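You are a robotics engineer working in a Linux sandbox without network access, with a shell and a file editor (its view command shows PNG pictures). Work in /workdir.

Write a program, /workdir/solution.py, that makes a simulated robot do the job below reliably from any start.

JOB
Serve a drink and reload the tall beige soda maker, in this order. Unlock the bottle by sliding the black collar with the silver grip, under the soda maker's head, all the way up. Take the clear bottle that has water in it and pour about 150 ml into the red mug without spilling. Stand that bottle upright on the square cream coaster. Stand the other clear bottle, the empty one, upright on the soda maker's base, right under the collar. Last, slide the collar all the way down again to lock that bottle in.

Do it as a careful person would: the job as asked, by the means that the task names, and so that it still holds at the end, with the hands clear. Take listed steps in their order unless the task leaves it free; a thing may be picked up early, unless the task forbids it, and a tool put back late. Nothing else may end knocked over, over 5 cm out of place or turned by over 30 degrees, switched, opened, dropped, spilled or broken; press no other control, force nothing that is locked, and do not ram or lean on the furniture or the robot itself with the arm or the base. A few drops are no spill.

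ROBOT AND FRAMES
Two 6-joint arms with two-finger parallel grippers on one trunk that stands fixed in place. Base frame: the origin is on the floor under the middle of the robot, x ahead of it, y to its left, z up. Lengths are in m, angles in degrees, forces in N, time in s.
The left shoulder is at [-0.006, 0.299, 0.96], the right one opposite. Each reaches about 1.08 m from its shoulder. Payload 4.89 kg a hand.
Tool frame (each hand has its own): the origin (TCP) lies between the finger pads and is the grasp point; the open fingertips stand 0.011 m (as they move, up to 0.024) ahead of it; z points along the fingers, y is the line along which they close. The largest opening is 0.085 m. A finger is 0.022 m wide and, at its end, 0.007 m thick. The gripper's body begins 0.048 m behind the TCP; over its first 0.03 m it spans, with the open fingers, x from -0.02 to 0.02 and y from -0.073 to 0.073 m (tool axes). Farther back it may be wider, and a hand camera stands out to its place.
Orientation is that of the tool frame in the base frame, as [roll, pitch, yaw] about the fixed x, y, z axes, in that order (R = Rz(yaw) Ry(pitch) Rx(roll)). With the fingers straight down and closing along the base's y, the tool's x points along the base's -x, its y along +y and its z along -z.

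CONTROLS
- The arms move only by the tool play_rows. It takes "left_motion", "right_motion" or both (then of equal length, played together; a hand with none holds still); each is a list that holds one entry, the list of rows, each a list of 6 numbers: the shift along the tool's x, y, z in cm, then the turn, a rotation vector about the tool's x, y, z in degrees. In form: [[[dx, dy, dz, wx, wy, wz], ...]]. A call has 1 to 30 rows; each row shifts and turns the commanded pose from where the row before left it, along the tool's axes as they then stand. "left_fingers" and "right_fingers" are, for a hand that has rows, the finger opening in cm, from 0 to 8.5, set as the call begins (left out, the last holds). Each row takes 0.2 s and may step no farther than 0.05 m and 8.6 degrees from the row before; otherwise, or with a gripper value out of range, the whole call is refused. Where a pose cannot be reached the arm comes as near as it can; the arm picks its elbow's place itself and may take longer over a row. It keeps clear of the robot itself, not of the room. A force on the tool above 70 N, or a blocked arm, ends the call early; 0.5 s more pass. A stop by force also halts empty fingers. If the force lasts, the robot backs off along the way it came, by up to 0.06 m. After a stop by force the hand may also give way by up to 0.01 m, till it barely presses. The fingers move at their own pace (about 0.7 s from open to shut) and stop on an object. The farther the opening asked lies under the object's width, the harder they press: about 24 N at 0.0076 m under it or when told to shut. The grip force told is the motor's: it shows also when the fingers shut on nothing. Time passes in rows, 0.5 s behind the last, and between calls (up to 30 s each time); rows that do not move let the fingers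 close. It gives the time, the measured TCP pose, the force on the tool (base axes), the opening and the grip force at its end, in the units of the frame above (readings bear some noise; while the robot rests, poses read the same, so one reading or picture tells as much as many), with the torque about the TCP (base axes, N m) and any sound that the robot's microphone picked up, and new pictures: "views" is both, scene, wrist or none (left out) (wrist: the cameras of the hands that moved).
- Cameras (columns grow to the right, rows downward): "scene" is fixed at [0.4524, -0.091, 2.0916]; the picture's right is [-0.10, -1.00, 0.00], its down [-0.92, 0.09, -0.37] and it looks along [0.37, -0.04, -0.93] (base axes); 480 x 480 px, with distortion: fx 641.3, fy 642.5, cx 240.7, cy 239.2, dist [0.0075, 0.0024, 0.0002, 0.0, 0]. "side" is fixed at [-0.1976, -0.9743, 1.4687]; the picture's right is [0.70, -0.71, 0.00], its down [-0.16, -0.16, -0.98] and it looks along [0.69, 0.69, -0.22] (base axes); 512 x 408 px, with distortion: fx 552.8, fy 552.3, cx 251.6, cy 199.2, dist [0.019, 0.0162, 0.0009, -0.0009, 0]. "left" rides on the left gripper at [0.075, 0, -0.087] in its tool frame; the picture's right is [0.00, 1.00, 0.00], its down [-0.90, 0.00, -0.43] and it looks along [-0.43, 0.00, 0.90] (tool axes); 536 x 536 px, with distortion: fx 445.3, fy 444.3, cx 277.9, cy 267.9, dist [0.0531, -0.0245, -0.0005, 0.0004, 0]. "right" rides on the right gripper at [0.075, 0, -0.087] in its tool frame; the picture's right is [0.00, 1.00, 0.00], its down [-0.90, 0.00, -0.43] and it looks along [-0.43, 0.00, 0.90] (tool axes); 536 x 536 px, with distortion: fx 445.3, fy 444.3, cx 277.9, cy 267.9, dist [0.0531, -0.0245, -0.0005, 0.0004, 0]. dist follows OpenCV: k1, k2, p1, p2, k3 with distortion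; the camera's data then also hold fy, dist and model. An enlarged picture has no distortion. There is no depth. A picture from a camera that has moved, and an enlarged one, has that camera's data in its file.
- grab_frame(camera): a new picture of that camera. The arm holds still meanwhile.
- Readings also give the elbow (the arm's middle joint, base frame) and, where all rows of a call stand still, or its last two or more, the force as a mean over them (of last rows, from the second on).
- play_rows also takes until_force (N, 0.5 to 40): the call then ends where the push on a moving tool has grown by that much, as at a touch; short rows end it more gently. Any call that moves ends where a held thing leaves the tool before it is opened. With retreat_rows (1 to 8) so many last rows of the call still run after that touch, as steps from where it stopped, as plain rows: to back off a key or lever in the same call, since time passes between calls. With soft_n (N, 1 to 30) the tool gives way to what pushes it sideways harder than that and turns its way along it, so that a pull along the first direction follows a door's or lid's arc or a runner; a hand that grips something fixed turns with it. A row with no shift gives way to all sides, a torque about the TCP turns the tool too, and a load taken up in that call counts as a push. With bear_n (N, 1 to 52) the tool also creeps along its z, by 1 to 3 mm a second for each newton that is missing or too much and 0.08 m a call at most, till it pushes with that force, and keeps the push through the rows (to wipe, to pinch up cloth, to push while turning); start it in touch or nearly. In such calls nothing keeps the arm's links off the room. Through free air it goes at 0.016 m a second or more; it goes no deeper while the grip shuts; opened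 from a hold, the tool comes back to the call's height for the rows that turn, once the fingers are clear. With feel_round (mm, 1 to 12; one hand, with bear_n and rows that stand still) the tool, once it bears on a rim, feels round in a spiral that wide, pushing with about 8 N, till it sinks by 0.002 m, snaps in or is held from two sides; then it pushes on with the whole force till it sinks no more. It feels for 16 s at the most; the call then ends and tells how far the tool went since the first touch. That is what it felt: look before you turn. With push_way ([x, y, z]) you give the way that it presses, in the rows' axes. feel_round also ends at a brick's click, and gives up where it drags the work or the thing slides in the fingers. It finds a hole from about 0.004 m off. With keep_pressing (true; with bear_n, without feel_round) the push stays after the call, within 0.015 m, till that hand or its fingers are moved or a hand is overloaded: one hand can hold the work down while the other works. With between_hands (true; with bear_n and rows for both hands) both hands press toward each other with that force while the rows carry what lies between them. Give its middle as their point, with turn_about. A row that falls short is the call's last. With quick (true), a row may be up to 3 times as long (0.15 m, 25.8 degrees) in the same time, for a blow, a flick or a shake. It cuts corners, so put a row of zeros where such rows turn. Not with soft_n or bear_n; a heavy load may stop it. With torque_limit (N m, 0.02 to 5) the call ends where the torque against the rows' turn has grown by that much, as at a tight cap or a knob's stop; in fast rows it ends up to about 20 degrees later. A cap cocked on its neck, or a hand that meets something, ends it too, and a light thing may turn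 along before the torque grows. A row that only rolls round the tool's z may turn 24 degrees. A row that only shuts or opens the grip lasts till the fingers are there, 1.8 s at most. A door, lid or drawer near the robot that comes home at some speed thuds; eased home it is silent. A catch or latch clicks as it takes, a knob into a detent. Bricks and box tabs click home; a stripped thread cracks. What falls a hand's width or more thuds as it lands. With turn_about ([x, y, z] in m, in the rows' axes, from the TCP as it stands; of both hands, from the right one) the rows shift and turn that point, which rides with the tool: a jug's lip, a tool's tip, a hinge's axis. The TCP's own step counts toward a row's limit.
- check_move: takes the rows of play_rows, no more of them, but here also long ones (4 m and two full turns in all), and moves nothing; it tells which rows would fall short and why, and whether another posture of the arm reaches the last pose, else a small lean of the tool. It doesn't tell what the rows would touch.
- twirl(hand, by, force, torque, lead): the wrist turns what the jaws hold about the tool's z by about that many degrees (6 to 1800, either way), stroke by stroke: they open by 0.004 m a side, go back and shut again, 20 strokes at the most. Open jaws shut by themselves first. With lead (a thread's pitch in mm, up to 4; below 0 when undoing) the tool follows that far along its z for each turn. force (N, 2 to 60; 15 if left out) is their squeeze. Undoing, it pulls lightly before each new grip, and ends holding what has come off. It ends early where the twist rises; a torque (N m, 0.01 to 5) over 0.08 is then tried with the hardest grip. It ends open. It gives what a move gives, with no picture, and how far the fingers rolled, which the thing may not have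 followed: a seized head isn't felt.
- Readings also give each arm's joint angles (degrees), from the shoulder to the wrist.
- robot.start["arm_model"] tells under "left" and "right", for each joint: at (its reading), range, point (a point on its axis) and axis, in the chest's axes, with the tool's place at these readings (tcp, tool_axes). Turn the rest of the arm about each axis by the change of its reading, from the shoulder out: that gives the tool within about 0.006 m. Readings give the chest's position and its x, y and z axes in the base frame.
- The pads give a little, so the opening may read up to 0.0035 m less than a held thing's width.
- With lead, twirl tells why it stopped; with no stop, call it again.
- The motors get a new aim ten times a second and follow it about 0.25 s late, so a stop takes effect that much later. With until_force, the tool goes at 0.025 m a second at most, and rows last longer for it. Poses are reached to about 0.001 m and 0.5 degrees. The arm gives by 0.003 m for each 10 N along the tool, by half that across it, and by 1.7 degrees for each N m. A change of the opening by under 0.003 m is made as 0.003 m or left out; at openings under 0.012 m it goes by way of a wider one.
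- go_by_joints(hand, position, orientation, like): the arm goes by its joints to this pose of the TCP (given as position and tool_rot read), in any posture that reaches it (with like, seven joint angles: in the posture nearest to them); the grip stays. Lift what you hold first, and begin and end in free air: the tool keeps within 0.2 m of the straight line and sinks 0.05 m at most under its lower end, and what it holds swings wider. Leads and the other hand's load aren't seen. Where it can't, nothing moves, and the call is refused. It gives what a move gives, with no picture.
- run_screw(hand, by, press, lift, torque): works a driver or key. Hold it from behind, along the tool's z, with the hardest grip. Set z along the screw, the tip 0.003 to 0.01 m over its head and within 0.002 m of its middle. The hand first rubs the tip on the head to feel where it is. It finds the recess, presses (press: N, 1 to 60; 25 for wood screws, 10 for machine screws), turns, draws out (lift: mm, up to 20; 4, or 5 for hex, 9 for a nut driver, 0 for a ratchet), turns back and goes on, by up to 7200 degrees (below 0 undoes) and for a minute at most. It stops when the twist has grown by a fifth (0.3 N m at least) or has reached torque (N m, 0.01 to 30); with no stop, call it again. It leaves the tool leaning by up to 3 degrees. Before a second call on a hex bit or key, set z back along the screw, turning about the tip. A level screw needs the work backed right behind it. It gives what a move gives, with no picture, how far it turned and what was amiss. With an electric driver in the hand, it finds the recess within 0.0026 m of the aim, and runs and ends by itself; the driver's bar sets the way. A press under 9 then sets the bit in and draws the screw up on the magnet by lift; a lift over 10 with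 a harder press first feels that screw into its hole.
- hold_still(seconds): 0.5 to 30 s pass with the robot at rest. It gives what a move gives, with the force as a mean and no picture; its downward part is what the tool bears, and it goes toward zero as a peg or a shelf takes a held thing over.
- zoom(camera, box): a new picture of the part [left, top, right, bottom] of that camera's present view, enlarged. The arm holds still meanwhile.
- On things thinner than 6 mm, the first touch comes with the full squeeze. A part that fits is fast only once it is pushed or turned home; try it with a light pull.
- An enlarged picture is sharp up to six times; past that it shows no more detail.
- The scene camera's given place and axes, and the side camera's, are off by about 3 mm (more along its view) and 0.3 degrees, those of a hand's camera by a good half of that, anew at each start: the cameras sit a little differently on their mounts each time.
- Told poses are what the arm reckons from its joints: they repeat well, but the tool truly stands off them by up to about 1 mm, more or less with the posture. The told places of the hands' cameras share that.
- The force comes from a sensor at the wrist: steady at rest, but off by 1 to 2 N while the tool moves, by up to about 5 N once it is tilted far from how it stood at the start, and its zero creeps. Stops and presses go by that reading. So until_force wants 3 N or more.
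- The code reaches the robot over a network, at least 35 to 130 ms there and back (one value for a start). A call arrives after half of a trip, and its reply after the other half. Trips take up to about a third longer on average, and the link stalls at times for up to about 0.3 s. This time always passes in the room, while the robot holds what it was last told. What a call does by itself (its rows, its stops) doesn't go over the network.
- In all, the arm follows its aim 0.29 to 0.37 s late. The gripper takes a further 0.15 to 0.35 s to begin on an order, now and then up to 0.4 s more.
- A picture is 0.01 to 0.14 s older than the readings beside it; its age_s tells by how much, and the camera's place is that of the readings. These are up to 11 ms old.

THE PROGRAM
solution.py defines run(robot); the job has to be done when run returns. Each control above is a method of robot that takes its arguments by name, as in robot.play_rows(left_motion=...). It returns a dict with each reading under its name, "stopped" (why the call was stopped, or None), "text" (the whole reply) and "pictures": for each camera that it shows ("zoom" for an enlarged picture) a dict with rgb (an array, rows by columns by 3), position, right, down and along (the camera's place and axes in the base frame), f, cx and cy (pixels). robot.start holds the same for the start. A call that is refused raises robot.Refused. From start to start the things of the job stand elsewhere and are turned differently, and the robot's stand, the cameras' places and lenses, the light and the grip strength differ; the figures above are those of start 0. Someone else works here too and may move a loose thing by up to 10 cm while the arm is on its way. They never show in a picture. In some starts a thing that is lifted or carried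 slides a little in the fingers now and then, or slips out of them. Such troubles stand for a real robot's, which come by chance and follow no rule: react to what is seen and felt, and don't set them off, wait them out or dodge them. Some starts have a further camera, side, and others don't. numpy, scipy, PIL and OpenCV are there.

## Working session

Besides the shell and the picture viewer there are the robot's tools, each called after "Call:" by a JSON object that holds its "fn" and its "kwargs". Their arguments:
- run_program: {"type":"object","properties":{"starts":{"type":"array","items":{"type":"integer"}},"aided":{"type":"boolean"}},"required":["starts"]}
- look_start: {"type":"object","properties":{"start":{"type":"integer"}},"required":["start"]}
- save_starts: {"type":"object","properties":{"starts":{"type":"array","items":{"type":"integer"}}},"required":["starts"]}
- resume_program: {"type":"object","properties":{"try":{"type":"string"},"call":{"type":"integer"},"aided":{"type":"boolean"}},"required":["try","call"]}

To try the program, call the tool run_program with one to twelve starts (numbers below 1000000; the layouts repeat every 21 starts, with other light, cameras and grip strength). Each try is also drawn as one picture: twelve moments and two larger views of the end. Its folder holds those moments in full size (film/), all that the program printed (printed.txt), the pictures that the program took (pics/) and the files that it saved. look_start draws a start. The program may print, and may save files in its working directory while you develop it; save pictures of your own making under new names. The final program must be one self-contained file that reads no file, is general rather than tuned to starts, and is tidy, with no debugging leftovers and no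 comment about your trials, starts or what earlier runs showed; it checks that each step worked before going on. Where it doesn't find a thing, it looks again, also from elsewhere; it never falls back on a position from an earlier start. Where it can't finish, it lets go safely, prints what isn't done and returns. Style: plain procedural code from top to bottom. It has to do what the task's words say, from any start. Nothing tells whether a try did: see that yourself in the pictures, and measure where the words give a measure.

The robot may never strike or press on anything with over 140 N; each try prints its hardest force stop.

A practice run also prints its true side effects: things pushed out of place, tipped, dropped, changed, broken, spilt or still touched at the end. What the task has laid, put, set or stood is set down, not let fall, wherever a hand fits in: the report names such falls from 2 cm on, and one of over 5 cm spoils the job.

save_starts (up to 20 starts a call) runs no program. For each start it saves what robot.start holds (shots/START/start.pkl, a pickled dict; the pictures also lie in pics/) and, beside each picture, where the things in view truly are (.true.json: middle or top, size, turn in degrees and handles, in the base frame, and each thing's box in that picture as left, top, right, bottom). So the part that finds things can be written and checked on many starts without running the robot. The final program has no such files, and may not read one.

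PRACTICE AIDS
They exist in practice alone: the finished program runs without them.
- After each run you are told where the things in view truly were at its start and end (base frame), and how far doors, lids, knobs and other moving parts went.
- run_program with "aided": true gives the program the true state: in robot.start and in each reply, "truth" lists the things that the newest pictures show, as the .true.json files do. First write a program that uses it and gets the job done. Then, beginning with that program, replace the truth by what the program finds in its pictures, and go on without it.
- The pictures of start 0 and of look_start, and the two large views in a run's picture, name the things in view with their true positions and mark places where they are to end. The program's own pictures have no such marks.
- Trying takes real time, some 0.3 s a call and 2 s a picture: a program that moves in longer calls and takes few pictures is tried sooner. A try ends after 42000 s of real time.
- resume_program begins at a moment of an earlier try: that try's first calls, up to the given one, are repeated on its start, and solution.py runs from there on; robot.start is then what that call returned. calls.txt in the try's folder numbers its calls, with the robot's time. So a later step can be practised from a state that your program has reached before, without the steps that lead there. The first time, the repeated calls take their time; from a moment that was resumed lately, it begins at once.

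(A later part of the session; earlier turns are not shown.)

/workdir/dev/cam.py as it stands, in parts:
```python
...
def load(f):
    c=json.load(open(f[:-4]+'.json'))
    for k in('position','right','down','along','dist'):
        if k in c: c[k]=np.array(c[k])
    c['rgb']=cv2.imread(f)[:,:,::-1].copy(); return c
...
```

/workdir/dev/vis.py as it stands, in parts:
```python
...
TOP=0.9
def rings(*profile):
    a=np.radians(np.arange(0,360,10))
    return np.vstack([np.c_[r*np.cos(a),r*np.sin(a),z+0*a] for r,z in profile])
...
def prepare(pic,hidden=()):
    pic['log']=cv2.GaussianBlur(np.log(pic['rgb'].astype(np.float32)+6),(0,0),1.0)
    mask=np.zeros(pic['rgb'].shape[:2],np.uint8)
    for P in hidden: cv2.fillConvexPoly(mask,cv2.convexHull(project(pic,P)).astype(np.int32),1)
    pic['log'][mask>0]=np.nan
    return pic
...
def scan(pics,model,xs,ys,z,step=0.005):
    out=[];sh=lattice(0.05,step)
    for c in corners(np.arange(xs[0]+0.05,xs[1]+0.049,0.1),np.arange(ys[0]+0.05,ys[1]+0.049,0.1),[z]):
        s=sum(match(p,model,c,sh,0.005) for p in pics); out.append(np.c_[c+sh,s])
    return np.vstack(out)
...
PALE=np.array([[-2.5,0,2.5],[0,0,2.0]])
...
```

View /workdir/dev/g.png

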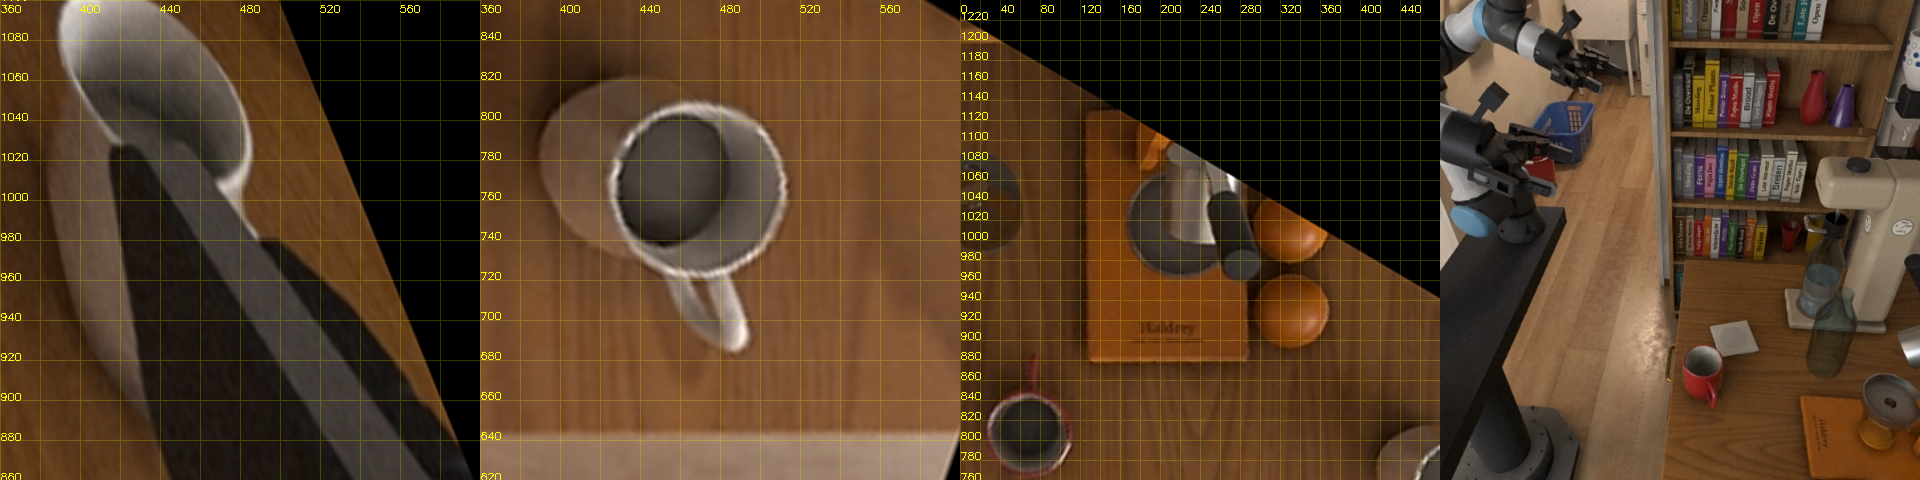

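View /workdir/dev/g2.png

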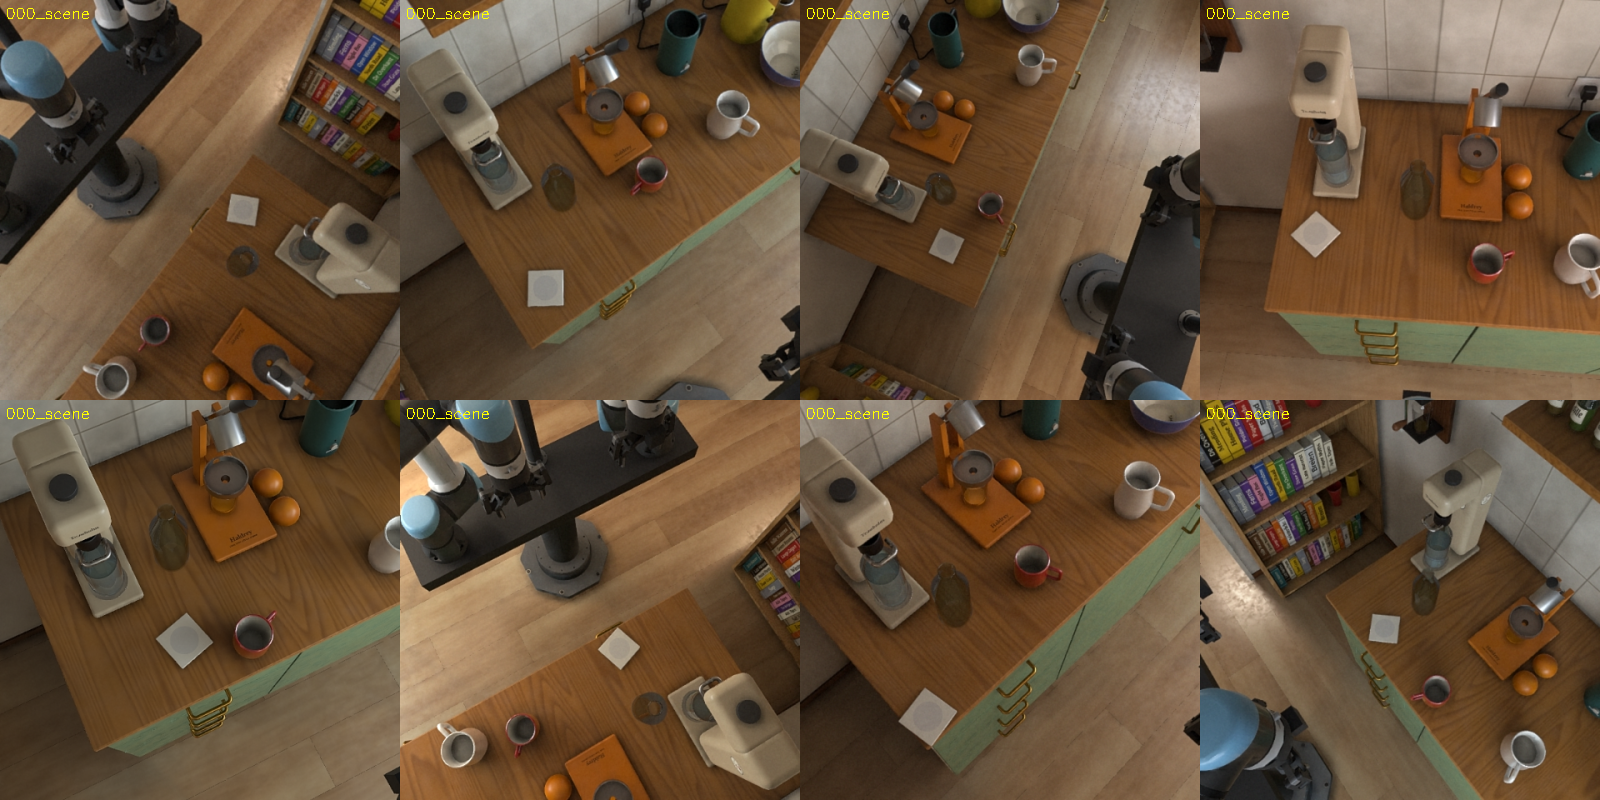

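```bash
cd /workdir/dev; cat > t6.py <<'E'
from cam import *
import glob
def hit(c,u,v,z):
    d=c['along']+c['right']*(u-c['cx'])/c['f']+c['down']*(v-c['cy'])/c['f']
    return (c['position']+d*(z-c['position'][2])/d[2]).round(2)
c=load(glob.glob('/workdir/shots/35/pics/*scene.png')[0])
print(hit(c,(1290-1200)*1.2,(595-400)*1.2,0),hit(c,(1385-1200)*1.2,(535-400)*1.2,0), hit(c,(1327-1200)*1.2,(597-400)*1.2,0.9))
c=load(glob.glob('/workdir/shots/1/pics/*scene.png')[0])
print(hit(c,278*1.2,122*1.2,0),hit(c,390*1.2,200*1.2,0),hit(c,255*1.2,155*1.2,0.9))
import json,pickle
L={}
for s in range(21):
    T={}
    for f in sorted(glob.glob('/workdir/shots/%d/pics/*.true.json'%s)+glob.glob('/workdir/shots/%d/pics/*.true.json'%(s+21))):
        d=json.load(open(f)); d=d if isinstance(d,list) else d.get('things',d)
        for t in d: T[t['name']+(str(round(t['foot_top_z'][0],2)) if t['name']=='soda bottle' else '')]=t
    m=T['mug'];a=np.radians(m['yaw'])
    L[s]=dict(seat=T['soda bottle0.92']['centre'][:2],empty=T['soda bottle0.9']['centre'][:2],mug=list((np.array(m['centre'][:2])-0.02*np.array([np.cos(a),np.sin(a)])).round(3)),handle=m['yaw'],coaster=T['transfer coaster']['centre'][:2])
from vis import *
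for s in range(21):
    res=[]
    for s2 in (s,s+21):
        fs=glob.glob('/workdir/shots/%d/pics/*scene.png'%s2)
        if not fs: continue
        c=prepare(load(fs[0]));r=[]
        for m,xs,ys in(([(rings((0.05,0.148)),np.array([[-2.5,0,2.5]]),[])],(0.9,1.1),(-0.4,-0.1)),([(rings((0.044,0.13)),PALE,[]),(rings((0.044,0.13),(0.05,0.03),(0.045,0)),PALE,[])],(0.62,0.9),(-0.72,-0.42))):
            G=scan([c],m,xs,ys,TOP);r.append(G[G[:,3].argmax()])
        res.append(r)
    res=np.array(res); p=res[res[:,0,3].argmax(),0]; j=res[res[:,1,3].argmax(),1]
    L[s]['press']=list(p[:2].round(3)); L[s]['jug']=list(j[:2].round(3)) if j[3]>0.35 else [0.72,-0.62]
    print(s,*['%s %s'%(k,np.round(v,2)) for k,v in L[s].items()],p[3].round(1),j[3].round(1))
pickle.dump(L,open('layouts.pkl','wb'))
E
python t6.py
```

```text
[0.57 0.89 0.  ] [1.27 0.88 0.  ] [0.62 0.29 0.9 ]
[0.51 0.84 0.  ] [1.28 0.83 0.  ] [0.63 0.24 0.9 ]
0 seat [ 0.98 -0.02] empty [ 1.03 -0.16] mug [ 0.78 -0.31] handle -32.0 coaster [0.96 0.12] press [ 1.   -0.29] jug [ 0.76 -0.62] 0.9 0.6
1 seat [0.92 0.07] empty [ 0.8  -0.08] mug [ 0.72 -0.37] handle -91.0 coaster [0.7  0.07] press [ 1.   -0.24] jug [ 0.71 -0.52] 1.0 0.6
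2 seat [0.94 0.02] empty [ 0.97 -0.12] mug [ 0.7  -0.07] handle -67.0 coaster [0.75 0.09] press [ 0.99 -0.3 ] jug [ 0.72 -0.62] 1.0 0.2
3 seat [1.03 0.07] empty [ 0.9  -0.04] mug [ 0.8  -0.26] handle 99.0 coaster [0.72 0.13] press [ 1.   -0.24] jug [ 0.82 -0.54] 0.9 0.6
4 seat [0.98 0.09] empty [ 1.03 -0.03] mug [ 0.75 -0.26] handle -16.0 coaster [0.81 0.1 ] press [ 1.  -0.3] jug [ 0.77 -0.51] 1.0 0.6
5 seat [0.94 0.07] empty [ 0.9  -0.07] mug [ 0.75 -0.32] handle 67.0 coaster [0.66 0.13] press [ 1.   -0.24] jug [ 0.72 -0.52] 1.0 0.6
6 seat [0.98 0.1 ] empty [ 0.93 -0.11] mug [ 0.78 -0.02] handle -150.0 coaster [0.7  0.14] press [ 1.  -0.3] jug [ 0.72 -0.62] 0.7 0.3
7 seat [0.98 0.01] empty [ 0.86 -0.06] mug [ 0.7  -0.08] handle 146.0 coaster [0.78 0.09] press [ 1.   -0.24] jug [ 0.77 -0.58] 0.9 0.6
8 seat [0.94 0.02] empty [ 0.9  -0.15] mug [ 0.72 -0.32] handle 35.0 coaster [0.74 0.07] press [ 1.  -0.3] jug [ 0.72 -0.57] 1.0 0.7
9 seat [ 0.98 -0.03] empty [ 0.86 -0.13] mug [ 0.74 -0.15] handle -81.0 coaster [0.78 0.12] press [ 1.   -0.31] jug [ 0.78 -0.64] 1.0 0.6
10 seat [0.98 0.07] empty [ 1.03 -0.05] mug [ 0.79 -0.34] handle -91.0 coaster [0.76 0.18] press [ 1.  -0.2] jug [ 0.76 -0.52] 1.0 0.6
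11 seat [0.98 0.15] empty [ 1.03 -0.02] mug [ 0.81 -0.06] handle -3.0 coaster [0.7 0.1] press [ 1.   -0.19] jug [ 0.76 -0.44] 0.8 0.6
12 seat [0.99 0.02] empty [ 0.86 -0.06] mug [ 0.81 -0.25] handle -153.0 coaster [0.72 0.14] press [ 1.06 -0.3 ] jug [ 0.77 -0.58] 1.0 0.6
13 seat [0.98 0.1 ] empty [ 0.91 -0.11] mug [ 0.75 -0.28] handle -66.0 coaster [0.82 0.14] press [ 1.   -0.25] jug [ 0.77 -0.5 ] 1.0 0.4
14 seat [0.98 0.16] empty [0.85 0.06] mug [ 0.69 -0.19] handle 156.0 coaster [0.7  0.07] press [ 1.  -0.2] jug [ 0.77 -0.44] 0.9 0.7
15 seat [0.98 0.15] empty [ 0.92 -0.03] mug [0.72 0.02] handle -172.0 coaster [0.7  0.15] press [ 1.  -0.2] jug [ 0.77 -0.45] 1.0 0.6
16 seat [0.94 0.02] empty [ 0.94 -0.14] mug [ 0.68 -0.2 ] handle -69.0 coaster [ 0.75 -0.08] press [ 0.99 -0.3 ] jug [ 0.72 -0.62] 1.0 0.3
17 seat [0.93 0.07] empty [ 0.82 -0.06] mug [ 0.8  -0.18] handle -106.0 coaster [0.77 0.09] press [ 1.   -0.25] jug [ 0.72 -0.62] 1.0 0.1
18 seat [0.92 0.07] empty [ 0.96 -0.1 ] mug [ 0.66 -0.26] handle 7.0 coaster [ 0.81 -0.08] press [ 1.   -0.24] jug [ 0.7  -0.52] 0.9 0.7
19 seat [0.98 0.01] empty [ 0.98 -0.12] mug [ 0.81 -0.29] handle 154.0 coaster [0.84 0.07] press [ 1.   -0.24] jug [ 0.72 -0.62] 1.0 0.3
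20 seat [0.93 0.02] empty [ 0.86 -0.11] mug [ 0.75 -0.43] handle -40.0 coaster [ 0.68 -0.09] press [ 1.  -0.3] jug [ 0.72 -0.57] 0.5 0.6
```

```bash
cd /workdir/dev; cat > p1.py <<'E'
"""Serve a drink from the soda maker's bottle and reload the maker with the empty one.

Things are found by fitting their outlines to the camera pictures, and every move is
checked against a simple model of what stands on the counter. All that is known about the
robot and the things is kept in one dict, `job`. A pose is a pair (position, axes).
"""
import heapq
import itertools
import time
import warnings

import cv2
import numpy as np
from scipy.optimize import minimize
from scipy.spatial.transform import Rotation

# Heights over the floor (m).
COUNTER = 0.900
COASTER_TOP = 0.905
SEAT_TOP = 0.920
GRIP_DOWN = 1.164           # the collar's silver grip, locked
COLLAR_TRAVEL = 0.046

# The bottle: outer radius by height over its foot, and the inside (m).
PROFILE = ([0.0, 0.15, 0.2, 0.223], [0.039, 0.039, 0.0175, 0.0175])
BORE = 0.0365
FLOOR = 0.004
LIP = (0.0175, 0.223)
SERVING = 150.0             # ml

UP = np.array([0.0, 0.0, 1.0])
OTHER = {'left': 'right', 'right': 'left'}
PARK = {'left': np.array([0.46, 0.17, 1.40]), 'right': np.array([0.46, -0.20, 1.40])}
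OPEN = 0.085
STAND_OFF = 0.08


# ---------------------------------------------------------------- geometry

def turn(axis, degrees):
    return Rotation.from_rotvec(np.asarray(axis, float) * np.radians(degrees)).as_matrix()


def ahead(heading):
    return np.array([np.cos(np.radians(heading)), np.sin(np.radians(heading)), 0.0])


def tool_axes(heading, pitch=0, roll=0):
    """Fingers along the heading and pitched down; without roll the camera is on top."""
    level = np.array([[0.0, 0.0, 1.0], [0.0, -1.0, 0.0], [1.0, 0.0, 0.0]])
    return turn(UP, heading) @ turn([0, 1, 0], pitch) @ level @ turn(UP, roll)


def shifted(pose, by):
    return pose[0] + by, pose[1]


def rings(*circles, step=10):
    """Points on level circles, each given as (radius, height)."""
    a = np.radians(np.arange(0, 360, step))
    return np.vstack([np.c_[r * np.cos(a), r * np.sin(a), z + 0 * a] for r, z in circles])


def grid(xs, ys, zs):
    return np.stack(np.meshgrid(xs, ys, zs, indexing='ij'), -1).reshape(-1, 3).astype(float)


def between(a, b, shares):
    """Positions and axes at these shares of the straight way from pose a to pose b."""
    spin = Rotation.from_matrix(a[1].T @ b[1]).as_rotvec()
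    return (a[0] + np.outer(shares, b[0] - a[0]),
            a[1] @ Rotation.from_rotvec(np.outer(shares, spin)).as_matrix())


def steps_between(a, b, metres, degrees):
    angle = np.degrees(np.arccos(np.clip((np.trace(a[1].T @ b[1]) - 1) / 2, -1, 1)))
    return int(max(1, np.ceil(np.linalg.norm(b[0] - a[0]) / metres), np.ceil(angle / degrees)))


def side_hold(height, pitch):
    """Pose of a bottle, in the tool frame, that is gripped this high over its foot."""
    axes = tool_axes(0, pitch).T
    return axes @ np.array([0.002 + 0.0002 * pitch, 0.0, -height]), axes


def hand_for(hold, foot, axes):
    """The hand's pose that gives a held bottle this foot and these axes."""
    tool = axes @ hold[1].T
    return foot - tool @ hold[0], tool


# ---------------------------------------------------------------- room to move

def arm_balls(hand, places, axes, opening):
    """Balls (centres, radii) that cover hand and forearm, and the reach to spare at each pose."""
    finger = opening / 2 + 0.006
    knuckle = 0.042 + 0.14 * opening
    balls = [(0, s * y, z, r) for s in (1, -1) for y, z, r in (
        (finger, 0.006, 0.011), (finger, -0.008, 0.011), (finger + 0.003, -0.023, 0.012),
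        (knuckle, -0.048, 0.021), (knuckle - 0.002, -0.075, 0.022))]
    balls = np.array(balls + [
        (0, 0, -0.08, 0.03), (0, 0, -0.115, 0.041), (0, 0, -0.155, 0.043), (0, 0, -0.2, 0.047),
        (0, 0, -0.242, 0.052), (-0.04, 0, -0.1, 0.025), (0.05, 0, -0.11, 0.025),
        (0.081, 0.008, -0.1, 0.024), (0.081, -0.008, -0.1, 0.024)])
    centres = places[:, None] + balls[:, :3] @ axes.transpose(0, 2, 1)

    mirror = np.array([1.0, 1.0 if hand == 'right' else -1.0, 1.0])
    base = np.array([0.06, -0.42, 0.96])
    upper, fore, offset = 0.425, 0.392, 0.134
    along = axes[:, :, 2] * mirror
    wrist = places * mirror - 0.242 * along - base
    out = np.hypot(wrist[:, 0], wrist[:, 1])
    pan = np.arctan2(wrist[:, 1], wrist[:, 0]) - np.arcsin(offset / np.maximum(out, offset))
    forward = np.c_[np.cos(pan), np.sin(pan), 0 * pan]
    inward = np.c_[-np.sin(pan), np.cos(pan), 0 * pan]
    rise = np.cross(along, inward)
    joint = wrist + 0.1 * rise / np.maximum(np.linalg.norm(rise, axis=1, keepdims=True), 1e-6)
    end = joint - offset * inward
    span = np.linalg.norm(end, axis=1)
    lift = np.arctan2(end[:, 2], (end * forward).sum(1)) + np.arccos(
        np.clip((upper ** 2 + span ** 2 - fore ** 2) / (2 * upper * span), -1, 1))
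    elbow = upper * (np.cos(lift)[:, None] * forward + np.outer(np.sin(lift), UP))
    links = [joint, (joint + end) / 2] + [end + k * (elbow - end) for k in np.arange(0, 1, 0.18)]
    links = (np.stack(links, 1) + base) * mirror
    spare = np.min([upper + fore - 0.008 - span, out - 0.22,
                    0.2 * ((along * forward).sum(1) - 0.3)], axis=0)
    return (np.concatenate([centres, links], 1),
            np.r_[balls[:, 3], np.full(links.shape[1], 0.055)], spare)


def obstacles(job, hand, without=()):
    """Upright boxes with round corners: x, y, half length, half width, radius, bottom, top."""
    def post(place, radius, top, bottom=COUNTER):
        return [place[0], place[1], 0, 0, radius, bottom, top]

    x, y = job['maker'][:2]
    grip = GRIP_DOWN + job['raised']
    boxes = [[1.0, 0, 0.4, 2, 0, 0, COUNTER], [1.7, 0, 0.5, 2, 0, 0, 3], [0, 1.25, 2, 0.5, 0, 0, 3],
             [x + 0.045, y, 0.11, 0.055, 0.005, COUNTER, SEAT_TOP],
             [x + 0.105, y, 0.035, 0.035, 0.01, COUNTER, 1.3],
             [x + 0.0125, y, 0.0425, 0.033, 0.015, 1.232, 1.312],
             post(job['mug'], 0.041, 0.986),
             post(job['mug'] + 0.058 * ahead(job['handle']), 0.022, 0.973),
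             post(job['coaster'], 0.06, COASTER_TOP)]
    if 'collar' not in without:
        boxes += [post((x, y), 0.024, 1.24, grip - 0.023),
                  [x - 0.03, y, 0.028, 0.03, 0.005, grip - 0.005, grip + 0.005]]
    for name in {'full', 'empty'} - set(without) - {job['held']}:
        boxes += [post(job[name], radius, job[name][2] + top)
                  for radius, top in ((0.04, 0.165), (0.033, 0.185), (0.024, 0.2), (0.018, 0.224))]
    if 'jug' in job:
        boxes += [post(job['jug'], 0.055, 1.035), post(job['jug'], 0.09, 1.02, 0.92)]
    if 'press' in job:
        x, y = job['press'][:2]
        boxes += [post((x, y), 0.053, 1.052), [x + 0.005, y, 0.125, 0.08, 0, COUNTER, 0.925],
                  [x - 0.03, y - 0.125, 0.045, 0, 0.042, COUNTER, 0.98],
                  [x + 0.06, y, 0.08, 0, 0.04, 1.1, 1.4], [x + 0.1, y, 0.03, 0.03, 0, COUNTER, 1.2]]
    idle = job['pose'][OTHER[hand]]
    centres, radii, _ = arm_balls(OTHER[hand], idle[0][None], idle[1][None], OPEN)
    boxes += [post(c, r + 0.025, c[2] + r + 0.025, c[2] - r - 0.025)
              for c, r in zip(centres[0], radii) if r > 0.035 or c[0] > idle[0][0] - 0.02]
    return np.array(boxes)


SKIN = rings(*[(np.interp(z, *PROFILE) + 0.001, z)
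               for z in (0, 0.04, 0.08, 0.12, 0.15, 0.175, 0.2, 0.223)], step=30)


def risk(hand, way, boxes, hold=None, opening=OPEN):
    """How near a way through poses comes to things and to the arm's limits; inf if it fails."""
    parts = [between(a, b, np.linspace(0, 1, steps_between(a, b, 0.015, 6) + 1))
             for a, b in zip(way, way[1:])]
    places, axes = (np.concatenate(part) for part in zip(*parts))
    centres, radii, spare = arm_balls(hand, places, axes, opening)
    if spare.min() < 0:
        return np.inf
    if hold is not None:
        skin = places[:, None] + (SKIN @ hold[1].T + hold[0]) @ axes.transpose(0, 2, 1)
        centres, radii = np.concatenate([centres, skin], 1), np.r_[radii, np.zeros(len(SKIN))]
    x, y, z = centres.astype(np.float32).transpose(2, 0, 1)[..., None]
    bx, by, length, width, radius, bottom, top = boxes.astype(np.float32).T
    beside = np.hypot(np.maximum(abs(x - bx) - length, 0), np.maximum(abs(y - by) - width, 0))
    over = np.maximum(np.maximum(z - top, bottom - z), 0)
    gaps = (np.hypot(np.maximum(beside - radius, 0), over).min(0) - radii[:, None]).min(0)
    if gaps.min() < 0.002:
        return np.inf
    return float(np.exp(-np.r_[gaps, spare.min() + 0.01] / 0.01).sum())


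def route(hand, start, goal, boxes, hold=None, opening=OPEN):
    """A short, roomy way from start to goal, by poses behind and over both; None without one."""
    nodes = [start, goal]
    for pose in (start, goal):
        heading = np.degrees(np.arctan2(pose[1][1, 2], pose[1][0, 2]))
        backs = [0 * UP] + [-far * ahead(heading + side)
                            for far in (0.05, 0.13) for side in (0, 40, -40, 80, -80)]
        lifts = {0.0, 0.04, max(0.0, 1.15 - pose[0][2]), max(0.0, 1.29 - pose[0][2])}
        nodes += [shifted(pose, back + lift * UP) for back in backs for lift in sorted(lifts)
                  if lift or back.any()]
    places = np.array([node[0] for node in nodes])
    length = np.linalg.norm(places[:, None] - places, axis=2) + 0.06
    rest = np.r_[length[0, 1], 0, length[2:, 1]]
    queue, done = [(0.0, 0.0, True, [0])], set()
    while queue:
        _, cost, checked, path = heapq.heappop(queue)
        node = path[-1]
        if node in done:
            continue
        if not checked:
            cost += 1.5 * risk(hand, [nodes[path[-2]], nodes[node]], boxes, hold, opening)
            if np.isfinite(cost):
                heapq.heappush(queue, (cost + rest[node], cost, True, path))
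            continue
        if node == 1:
            return [nodes[i] for i in path[1:]]
        done.add(node)
        for i in set(range(len(nodes))) - done:
            total = cost + length[node, i]
            heapq.heappush(queue, (total + rest[i], total, False, path + [i]))
    return None


# ---------------------------------------------------------------- ways to work

HEADINGS = np.arange(-90, 91, 7.5)
HOLDS = [(0.0, side_hold(0.11, 0)), (0.06, side_hold(0.13, 0)),
         (0.08, side_hold(0.11, 15)), (0.14, side_hold(0.125, 15))]


def collar_way(job, heading, pitch, roll, raised):
    """Up to the collar's grip, along with it to that height, and away."""
    axes = tool_axes(heading, pitch, roll)
    grip = job['maker'] + [-0.058, 0, GRIP_DOWN - COUNTER] - 0.012 * axes[:, 2]
    start, end = (grip + job['raised'] * UP, axes), (grip + raised * UP, axes)
    return [shifted(start, -0.06 * ahead(heading)), start, end, shifted(end, -0.06 * ahead(heading))]


def grasp_way(foot, heading, hold):
    """The open hand's way up to a standing bottle."""
    pose = hand_for(hold, foot, turn(UP, heading))
    return [shifted(pose, -STAND_OFF * ahead(heading)), pose]


def setting_way(job, foot, heading, hold):
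    """A held bottle's way to just over its place: from in front on the maker, else from above."""
    pose = hand_for(hold, foot + 0.01 * UP, turn(UP, heading))
    on_maker = np.linalg.norm((foot - job['maker'])[:2]) < 0.05
    return [shifted(pose, -0.1 * ahead(heading) if on_maker else 0.035 * UP), pose]


def pouring_way(job, heading, side, hold, tilts):
    """Poses that tip the bottle to one side with its lip close over the mug."""
    way = []
    for tilt in tilts:
        axes = turn(ahead(heading), side * tilt) @ turn(UP, heading)
        back = np.interp(tilt, [0, 30, 60, 76], [0.08, 0.04, 0.017, 0.014])
        height = np.interp(tilt, [0, 30, 60, 70, 76], [0.335, 0.27, 0.165, 0.12, 0.102])
        lip = job['mug'] + back * ahead(heading + 90 * side) + height * UP
        way.append(hand_for(hold, lip - axes @ [0, -side * LIP[0], LIP[1]], axes))
    return way


def collar_choices(job, raised):
    """Ways to slide the collar, best first: (cost, hand, heading, pitch, roll)."""
    choices = []
    for hand in OTHER:
        boxes = obstacles(job, hand, ['collar'])
        for heading, pitch, roll in itertools.product(np.arange(-30, 31, 10), (0, 15), (90, -90)):
            way = collar_way(job, heading, pitch, roll, raised)
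            cost = risk(hand, way[:2], boxes, opening=0.024) + risk(hand, way[1:], boxes, opening=0.016)
            choices.append((cost + abs(heading) / 150 + pitch / 100, hand, heading, pitch, roll))
    return sorted(choice for choice in choices if np.isfinite(choice[0]))


def standing_choices(job, name, foot, hand, hold):
    """Ways to take a bottle up from this place or to stand it there: (cost, heading)."""
    boxes = obstacles(job, hand, [name])
    choices = [(risk(hand, grasp_way(foot, heading, hold), boxes)
                + risk(hand, setting_way(job, foot, heading, hold), boxes, hold)
                + abs(heading) / 1000, heading) for heading in HEADINGS]
    return sorted(choice for choice in choices if np.isfinite(choice[0]))


def pouring_choices(job, hand, hold):
    """Ways to pour: (cost, heading, side)."""
    boxes = obstacles(job, hand, ['full'])
    choices = [(risk(hand, pouring_way(job, heading, side, hold, (0, 30, 60, 70, 76, 94)), boxes, hold)
                + abs(heading) / 1000, heading, side) for heading in HEADINGS for side in (1, -1)]
    return sorted(choice for choice in choices if np.isfinite(choice[0]))


def taking_choices(job, name, goal, to_pour):
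    """Ways to take a bottle so that it can be used and stood at its goal: (cost, hand, hold, heading)."""
    choices = []
    for hand, (cost, hold) in itertools.product(OTHER, HOLDS):
        later = [standing_choices(job, name, goal, hand, hold)] if goal is not None else []
        later += [pouring_choices(job, hand, hold)] if to_pour else []
        if all(later):
            cost += sum(best[0][0] for best in later)
            choices += [(cost + own, hand, hold, heading)
                        for own, heading in standing_choices(job, name, job[name], hand, hold)[:2]]
    return sorted(choices, key=lambda choice: choice[0])
E
cat > tplan.py <<'E'
import sys,pickle
from p1 import *
L=pickle.load(open('layouts.pkl','rb'))
def mk(l):
    P=lambda v,z=COUNTER: np.r_[v,z]
    return dict(maker=P(l['seat']),full=P(l['seat'],SEAT_TOP),empty=P(l['empty']),mug=P(l['mug']),handle=l['handle'],coaster=P(l['coaster']),press=P(l['press']),jug=P(l['jug']),raised=0,held=None,
      pose={'left':(PARK['left'],tool_axes(-20,30)),'right':(PARK['right'],tool_axes(-10,30))})
def hi(h): return [i for i,x in enumerate(HOLDS) if x[1] is h][0]
def sim(job,routes=True):
    out=''
    def rt(hand,a,b,hold=None,op=OPEN):
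        if not routes: return ''
        r=route(hand,a,b,obstacles(job,hand),hold,op); return '[%s]'%(len(r) if r else 'FAIL')
    for raised in (COLLAR_TRAVEL,'full','empty',0):
        if not isinstance(raised,str):
            c=collar_choices(job,raised)
            if not c: return out+' FAIL collar'
            cost,hand,h,p,r=c[0]; w=collar_way(job,h,p,r,raised)
            out+=' col %s%d/%d %.1f'%(hand[0],h,p,cost)+rt(hand,job['pose'][hand],w[0],None,0.024); job['raised']=raised
            continue
        name=raised; goal=job['coaster']+0.005*UP if name=='full' else job['maker']+0.02*UP
        c=taking_choices(job,name,goal,name=='full')
        if not c: return out+' FAIL '+name
        cost,hand,hold,h=c[0]
        out+=' | %s %s H%d %d %.1f'%(name,hand[0],hi(hold),h,cost)+rt(hand,job['pose'][hand],grasp_way(job[name],h,hold)[0])
        at=setting_way(job,job[name],h,hold)[0]; job['held']=name
        if name=='full':
            c,h,s=pouring_choices(job,hand,hold)[0]; w=pouring_way(job,h,s,hold,[0])[0]
            out+=' pour %d/%d %.1f'%(h,s,c)+rt(hand,at,w,hold); at=w
        c,h=standing_choices(job,name,goal,hand,hold)[0]
        out+=' set %d %.1f'%(h,c)+rt(hand,at,setting_way(job,goal,h,hold)[0],hold)
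        job['held']=None;job[name]=goal
        out+=rt(hand,grasp_way(goal,h,hold)[0],job['pose'][hand])
    return out
if __name__=='__main__':
    for s in range(21):
        t=time.time();o=sim(mk(L[s]));print(s,o,'%.0fs'%(time.time()-t),flush=True)
E
timeout 550 python tplan.py
```

```text
0  col r10/0 0.6[1] | full l H0 -22 2.2[1] pour -22/1 0.7[1] set 0 0.6[2][1] | empty r H0 -7 2.4[1] set 15 0.7[1][1] col r10/0 1.0[1] 3s
1  col l0/0 0.5[1] | full l H0 -15 2.1[1] pour -75/-1 0.9[3] set 0 0.6[2][1] | empty r H0 22 1.6[1] set 45 1.2[1][2] col l-30/0 1.4[1] 7s
2  col l0/0 0.5[1] | full l H0 -15 1.9[1] pour -60/-1 0.5[2] set 0 0.6[2][1] | empty r H2 15 1.8[1] set 37 1.2[1][1] col r20/0 1.1[1] 4s
3  col l-20/0 0.8[1] | full l H0 -22 2.3[1] pour -60/-1 0.6[3] set 0 0.6[2][1] | empty l H0 -67 4.6[3] set -30 2.3[1][2] col l-30/0 1.8[1] 7s
4  col l0/0 0.5[1] | full l H0 -15 2.0[1] pour 0/1 0.6[1] set 0 0.6[1][1] FAIL empty 1s
5  col l0/0 0.5[1] | full l H0 -15 1.9[1] pour -67/-1 0.7[2] set 0 0.6[2][1] | empty r H0 0 1.1[1] set 22 0.7[1][1] col l10/0 1.0[1] 4s
6  col l0/0 0.5[1] | full l H0 -15 1.9[1] pour 0/-1 0.7[2] set 0 0.6[2][1] FAIL empty 2s
7  col l-20/0 0.7[1] | full l H0 -37 2.6[1] pour 0/-1 0.6[2] set 0 0.6[2][1] | empty r H1 60 1.9[1] set 37 1.2[1][1] col r20/0 1.1[1] 4s
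8  col l0/0 0.5[1] | full r H0 7 1.9[1] pour 22/1 0.6[1] set 0 0.6[1][1] | empty r H0 0 1.3[1] set 30 0.9[1][2] col r20/0 1.1[1] 4s
9  col r0/0 0.7[1] | full l H0 -30 2.2[1] pour 15/1 0.6[2] set 0 0.6[1][1] | empty r H1 -37 1.6[1] set 7 0.8[1][1] col r10/0 1.0[1] 3s
10  col l0/0 0.6[1] FAIL full 1s
11  col l0/0 0.5[1] | full l H1 0 1.8[1] pour -15/-1 0.5[2] set 0 0.6[2][1] FAIL empty 2s
12  col l-20/0 0.7[1] | full l H0 -37 3.3[1] pour -45/-1 1.5[3] set 0 0.6[2][1] | empty r H0 0 1.3[1] set 22 0.8[1][1] col l-10/0 1.2[1] 6s
13  col l0/0 0.5[1] | full l H0 0 1.9[1] pour -7/1 0.6[2] set 0 0.6[1][1] FAIL empty 1s
14  col l0/0 0.6[1] | full l H0 -30 2.0[1] pour -52/-1 0.6[3] set 0 0.6[2][1] | empty l H0 -60 3.2[2] set -15 0.6[1][2] col l-10/0 1.0[1] 5s
15  col l0/0 0.5[1] | full l H0 -7 1.9[1] pour 15/-1 0.6[2] set 0 0.6[2][1] | empty l H0 -60 3.5[3] set -30 0.8[2][2] col l-30/0 1.2[1] 4s
16  col l0/0 0.5[1] | full l H0 -7 1.8[1] pour -60/-1 0.5[2] set -30 0.6[2][1] | empty r H1 45 5.2[2] set 60 4.3[1][2] col l-10/0 1.0[1] 5s
17  col l0/0 0.5[1] | full l H0 -15 2.1[1] pour -75/-1 0.7[3] set 0 0.6[2][1] | empty r H1 7 3.1[1] set 52 2.6[1][2] col r30/0 1.6[1] 5s
18  col l0/0 0.5[1] | full l H0 0 1.7[1] pour -52/-1 0.5[2] set 0 0.6[2][1] FAIL empty 2s
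19  col l-10/0 0.7[1] | full l H0 -22 2.6[1] pour -15/1 1.0[1] set 0 0.6[1][1] | empty r H0 -7 2.9[1] set 37 1.5[1][1] col r20/0 1.2[1] 4s
20  col l0/0 0.5[1] | full r H0 -7 2.3[1] pour 0/1 0.6[2] set 0 0.6[1][1] | empty l H0 -60 1.2[2] set -15 0.6[1][1] col l0/0 0.9[1] 3s
```

```bash
cd /workdir/dev; python - <<'E'
s=open('p1.py').read()
s=s.replace('''def side_hold(height, pitch):
    """Pose of a bottle, in the tool frame, that is gripped this high over its foot."""
    axes = tool_axes(0, pitch).T
    return axes @ np.array([0.002 + 0.0002 * pitch, 0.0, -height]), axes
''','''def side_hold(wrist, height, pitch, depth):
    """Pose, in the tool frame, of a bottle gripped this high over its foot and short of its axis."""
    axes = tool_axes(0, pitch, CAMERA_ROLL[wrist]).T
    return axes @ np.array([depth, 0.0, -height]), axes
''')
s=s.replace('''OPEN = 0.085
''','''# An arm is (hand, wrist): its wrist joint lies over the tool, or under it, which reaches farther.
OVER, UNDER = 1, -1
CAMERA_ROLL = {OVER: 0, UNDER: 180}
OPEN = 0.085
''')
s=s.replace("def arm_balls(hand, places, axes, opening):","def arm_balls(arm, places, axes, opening):")
s=s.replace("1.0 if hand == 'right' else -1.0","1.0 if arm[0] == 'right' else -1.0")
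s=s.replace("rise = np.cross(along, inward)","rise = arm[1] * np.cross(along, inward)")
s=s.replace("""    idle = job['pose'][OTHER[hand]]
    centres, radii, _ = arm_balls(OTHER[hand], idle[0][None], idle[1][None], OPEN)
    boxes += [post(c, r + 0.025, c[2] + r + 0.025, c[2] - r - 0.025)
              for c, r in zip(centres[0], radii) if r > 0.035 or c[0] > idle[0][0] - 0.02]
""","""    centres, radii = present_balls(job, OTHER[hand])
    boxes += [post(c, r + 0.025, c[2] + r + 0.025, c[2] - r - 0.025) for c, r in zip(centres, radii)]
""")
s=s.replace('''def obstacles(job''','''def present_balls(job, hand):
    place, axes = job['pose'][hand]
    centres, radii, _ = arm_balls((hand, job['wrist'][hand]), place[None], axes[None], job['opening'][hand])
    return centres[0], radii


def obstacles(job''')
s=s.replace("def risk(hand,","def risk(arm,").replace("arm_balls(hand, places","arm_balls(arm, places").replace("def route(hand,","def route(arm,").replace("1.5 * risk(hand,","1.5 * risk(arm,")
a=s.index("HOLDS = ");b=s.index("def collar_way")
s=s[:a]+'''# Grips on a bottle: (cost, wrist, hold).
HOLDS = [(cost, wrist, side_hold(wrist, height, pitch, depth)) for cost, wrist, height, pitch, depth in (
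    (0.0, OVER, 0.11, 0, 0.002), (0.1, OVER, 0.13, 0, 0.002), (0.15, OVER, 0.125, 15, 0.004),
    (0.3, UNDER, 0.135, 30, 0.003), (0.3, UNDER, 0.13, 20, 0.003))]


'''+s[b:]
a=s.index("def collar_choices")
s=s[:a]+'''def ranked(choices):
    return sorted((choice for choice in choices if np.isfinite(choice[0])), key=lambda choice: choice[0])


def collar_choices(job, raised):
    """Ways to slide the collar, best first: (cost, arm, heading, pitch, roll)."""
    choices = []
    for hand in OTHER:
        arm, boxes = (hand, OVER), obstacles(job, hand, ['collar'])
        for heading, pitch, roll in itertools.product(np.arange(-30, 31, 10), (0, 15, 25), (90, -90)):
            way = collar_way(job, heading, pitch, roll, raised)
            cost = risk(arm, way[:2], boxes, opening=0.024) + risk(arm, way[1:], boxes, opening=0.016)
            choices.append((cost + abs(heading) / 150 + pitch / 100, arm, heading, pitch, roll))
    return ranked(choices)


def standing_choices(job, name, foot, arm, hold):
    """Ways to take a bottle up from this place or to stand it there: (cost, heading)."""
    boxes = obstacles(job, arm[0], [name])
    return ranked((risk(arm, grasp_way(foot, heading, hold), boxes) + abs(heading) / 1000
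                   + risk(arm, setting_way(job, foot, heading, hold), boxes, hold), heading)
                  for heading in HEADINGS)


def pouring_choices(job, arm, hold):
    """Ways to pour: (cost, heading, side)."""
    boxes = obstacles(job, arm[0], ['full'])
    return ranked((risk(arm, pouring_way(job, heading, side, hold, (0, 30, 60, 70, 76, 94)), boxes, hold)
                   + abs(heading) / 1000, heading, side) for heading in HEADINGS for side in (1, -1))


def grip_costs(job, name, foot):
    """For each hand and hold, the cost of standing the bottle at this place, or of pouring for None."""
    costs = []
    for hand, (_, wrist, hold) in itertools.product(OTHER, HOLDS):
        if foot is None:
            choices = pouring_choices(job, (hand, wrist), hold) if wrist == OVER else []
        else:
            choices = standing_choices(job, name, foot, (hand, wrist), hold)
        costs.append(choices[0][0] if choices else np.inf)
    return np.array(costs)


def free_spots(job, name):
    """The roomiest places for a bottle on the front of the counter, within reach of both hands."""
    boxes = obstacles(job, 'left', [name])
    boxes = boxes[(boxes[:, 6] > COUNTER) & (boxes[:, 5] < 1.2)]
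    spots = grid(np.arange(0.69, 0.87, 0.02), np.arange(-0.3, 0.13, 0.02), [COUNTER])
    beyond = np.maximum(abs(spots[:, None, :2] - boxes[:, :2]) - boxes[:, 2:4], 0)
    room = (np.linalg.norm(beyond, axis=2) - boxes[:, 4]).min(1)
    chosen = []
    for i in np.argsort(-room):
        if room[i] > 0.055 and all(np.linalg.norm(spots[i] - spot) > 0.06 for spot in chosen):
            chosen.append(spots[i])
    return chosen[:6]


def taking_choices(job, name, uses):
    """Grips on a bottle that serve its uses (places, or None for pouring): (cost, arm, hold, spot).

    A spot is where to stand the bottle first and take it anew, if no one grip serves well.
    """
    grips = list(itertools.product(OTHER, HOLDS))
    own = np.array([cost for _, (cost, _, _) in grips])
    start = own + grip_costs(job, name, job[name])
    later = sum(grip_costs(job, name, use) for use in uses)
    plans = [(start + later, None)]
    if (start + later).min() > 3.0:
        for spot in free_spots(job, name):
            if np.linalg.norm(spot - job[name]) > 0.03:
                there = grip_costs(job, name, spot)
                plans.append((start + there + (own + there + later).min() + 0.5, spot))
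    return ranked((cost, (hand, wrist), hold, spot) for costs, spot in plans
                  for cost, (hand, (_, wrist, hold)) in zip(costs, grips))
'''
open('p1.py','w').write(s)
E
cat > tplan.py <<'E'
import sys,pickle
from p1 import *
L=pickle.load(open('layouts.pkl','rb'))
def parkpose(hand,wrist): return (PARK[hand],tool_axes(-20 if hand=='left' else 0,30 if wrist==OVER else 60,CAMERA_ROLL[wrist]))
def mk(l):
    P=lambda v,z=COUNTER: np.r_[v,z]
    return dict(maker=P(l['seat']),full=P(l['seat'],SEAT_TOP),empty=P(l['empty']),mug=P(l['mug']),handle=l['handle'],coaster=P(l['coaster']),press=P(l['press']),jug=P(l['jug']),raised=0,held=None,
      pose={h:parkpose(h,OVER) for h in OTHER},wrist={h:OVER for h in OTHER},opening={h:OPEN for h in OTHER})
def hi(h): return [i for i,x in enumerate(HOLDS) if x[2] is h][0]
def sim(job,routes=True):
    out=''
    def rt(arm,a,b,hold=None,op=OPEN):
        if not routes: return ''
        r=route(arm,a,b,obstacles(job,arm[0]),hold,op); return '[%s]'%(len(r) if r else 'FAIL')
    for raised in (COLLAR_TRAVEL,'full','empty',0):
        if not isinstance(raised,str):
            c=collar_choices(job,raised)
            if not c: return out+' FAIL collar'
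            cost,arm,h,p,r=c[0]; w=collar_way(job,h,p,r,raised)
            out+=' col %s%d/%d %.1f'%(arm[0][0],h,p,cost)+rt(arm,job['pose'][arm[0]],w[0],None,0.024); job['raised']=raised
            continue
        name=raised; goal=job['coaster']+0.005*UP if name=='full' else job['maker']+0.02*UP
        for k in range(3):
            c=taking_choices(job,name,[goal,None] if name=='full' else [goal])
            if not c: return out+' FAIL '+name
            cost,arm,hold,spot=c[0]; to=goal if spot is None else spot
            c,h=standing_choices(job,name,job[name],arm,hold)[0]
            out+=' | %s %s H%d %d %.1f'%(name[0],arm[0][0],hi(hold),h,c)+rt(arm,parkpose(*arm),grasp_way(job[name],h,hold)[0])
            at=setting_way(job,job[name],h,hold)[0]; job['held']=name
            if name=='full' and spot is None:
                c,h,s=pouring_choices(job,arm,hold)[0]; w=pouring_way(job,h,s,hold,[0])[0]
                out+=' pour %d/%d %.1f'%(h,s,c)+rt(arm,at,w,hold); at=w
            c,h=standing_choices(job,name,to,arm,hold)[0]
            out+=' %s %d %.1f'%('set' if spot is None else 'SPOT%s'%spot[:2].round(2),h,c)+rt(arm,at,setting_way(job,to,h,hold)[0],hold)
            job['held']=None;job[name]=to
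            out+=rt(arm,grasp_way(to,h,hold)[0],parkpose(*arm))
            if spot is None: break
    return out
if __name__=='__main__':
    for s in range(21):
        t=time.time();o=sim(mk(L[s]));print(s,o,'%.0fs'%(time.time()-t),flush=True)
E
timeout 550 python tplan.py
```

```text
0  col r10/0 0.6[1] | f l H0 -22 0.8[1] pour -22/1 0.7[1] set 0 0.6[2][1] | e r H3 -15 1.2[1] set 15 0.7[1][1] col r10/0 1.0[1] 4s
1  col l0/0 0.5[1] | f l H0 -15 0.7[1] pour -75/-1 0.9[3] set 0 0.6[2][1] | e r H0 22 0.4[1] set 45 1.2[1][2] col l-30/0 1.4[1] 9s
2  col l0/0 0.5[1] | f l H0 -15 0.7[1] pour -60/-1 0.5[2] set 0 0.6[2][1] | e r H3 22 0.5[1] set 37 1.0[1][1] col r20/0 1.1[1] 7s
3  col l-20/0 0.8[1] | f l H0 -22 1.1[1] pour -60/-1 0.6[3] set 0 0.6[2][1] | e l H4 30 1.1[1] set -45 1.1[3][2] col l-30/0 1.8[1] 10s
4  col l0/0 0.5[1] | f l H0 -15 0.8[1] pour 0/1 0.6[1] set 0 0.6[1][1] | e r H3 30 0.7[1] set 45 1.9[1][2] col l-30/0 2.4[1] 6s
5  col l0/0 0.5[1] | f l H0 -15 0.7[1] pour -67/-1 0.7[2] set 0 0.6[2][1] | e r H0 0 0.4[1] set 22 0.7[1][1] col l10/0 1.0[1] 6s
6  col l0/0 0.5[1] | f l H0 -15 0.6[1] pour 0/-1 0.7[2] set 0 0.6[2][1] | e r H3 15 0.4[1] set 30 1.2[1][1] col l10/0 1.2[1] 7s
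7  col l-20/0 0.7[1] | f l H0 -37 1.5[1] pour 0/-1 0.6[2] set 0 0.6[2][1] | e r H3 52 0.6[1] set 30 0.8[1][1] col r20/0 1.1[1] 4s
8  col l0/0 0.5[1] | f r H0 7 0.7[1] pour 22/1 0.6[1] set 0 0.6[1][1] | e r H0 0 0.4[1] set 30 0.9[1][2] col r20/0 1.1[1] 5s
9  col r0/0 0.7[1] | f l H0 -30 1.1[1] pour 15/1 0.6[2] set 0 0.6[1][1] | e r H3 -30 0.6[1] set 7 0.7[1][1] col r10/0 1.0[1] 4s
10  col l0/0 0.6[1] | f l H0 -15 0.7[1] SPOT[ 0.69 -0.02] 0 0.4[1][1] | f r H0 0 0.4[1] pour 0/1 0.6[1] set 0 0.6[1][2] | e r H4 0 1.1[1] set 22 0.7[1][1] col l0/0 1.0[1] 6s
11  col l0/0 0.5[1] | f l H0 0 0.6[1] pour -15/-1 0.6[2] set 0 0.6[2][1] | e l H4 -45 1.4[2] set -22 0.7[2][2] col l-20/0 1.1[1] 5s
12  col l-20/0 0.7[1] | f l H0 -37 1.2[1] pour -45/-1 1.5[3] set 0 0.6[2][1] | e r H0 0 0.4[1] set 22 0.8[1][1] col l-10/0 1.2[1] 10s
13  col l0/0 0.5[1] | f l H0 0 0.7[1] pour -7/1 0.6[2] set 0 0.6[1][1] | e r H3 -15 0.5[1] set 37 1.9[1][1] col l10/0 1.9[1] 6s
14  col l0/0 0.6[1] | f l H0 -30 0.8[1] pour -52/-1 0.6[3] set 0 0.6[2][1] | e l H0 -60 2.5[2] set -15 0.6[1][2] col l-10/0 1.0[1] 8s
15  col l0/0 0.5[1] | f l H0 -7 0.6[1] pour 15/-1 0.6[2] set 0 0.6[2][1] | e r H0 30 0.5[1] SPOT[ 0.69 -0.2 ] 0 0.4[2][1] | e l H0 0 0.4[1] set -30 0.8[3][2] col l-30/0 1.2[1] 13s
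16  col l0/0 0.5[1] | f l H0 -7 0.6[1] pour -60/-1 0.5[2] set -30 0.6[2][1] | e l H4 -60 1.0[2] set -22 0.7[1][1] col l-10/0 1.0[1] 6s
17  col l0/0 0.5[1] | f l H0 -15 0.8[1] pour -75/-1 0.7[3] set 0 0.6[2][1] | e r H3 22 0.5[1] set 52 1.9[1][2] col r30/0 1.6[1] 7s
18  col l0/0 0.5[1] | f l H0 0 0.6[1] pour -52/-1 0.5[2] set 0 0.6[2][1] FAIL empty 5s
19  col l-10/0 0.7[1] | f l H0 -22 1.0[1] pour -15/1 1.0[1] set 0 0.6[1][1] | e r H3 -15 1.2[1] set 45 1.3[1][1] col r20/0 1.2[1] 5s
20  col l0/0 0.5[1] | f r H0 -7 1.2[1] pour 0/1 0.6[2] set 0 0.6[1][1] | e l H0 -60 0.6[2] set -15 0.6[1][1] col l0/0 0.9[1] 4s
```

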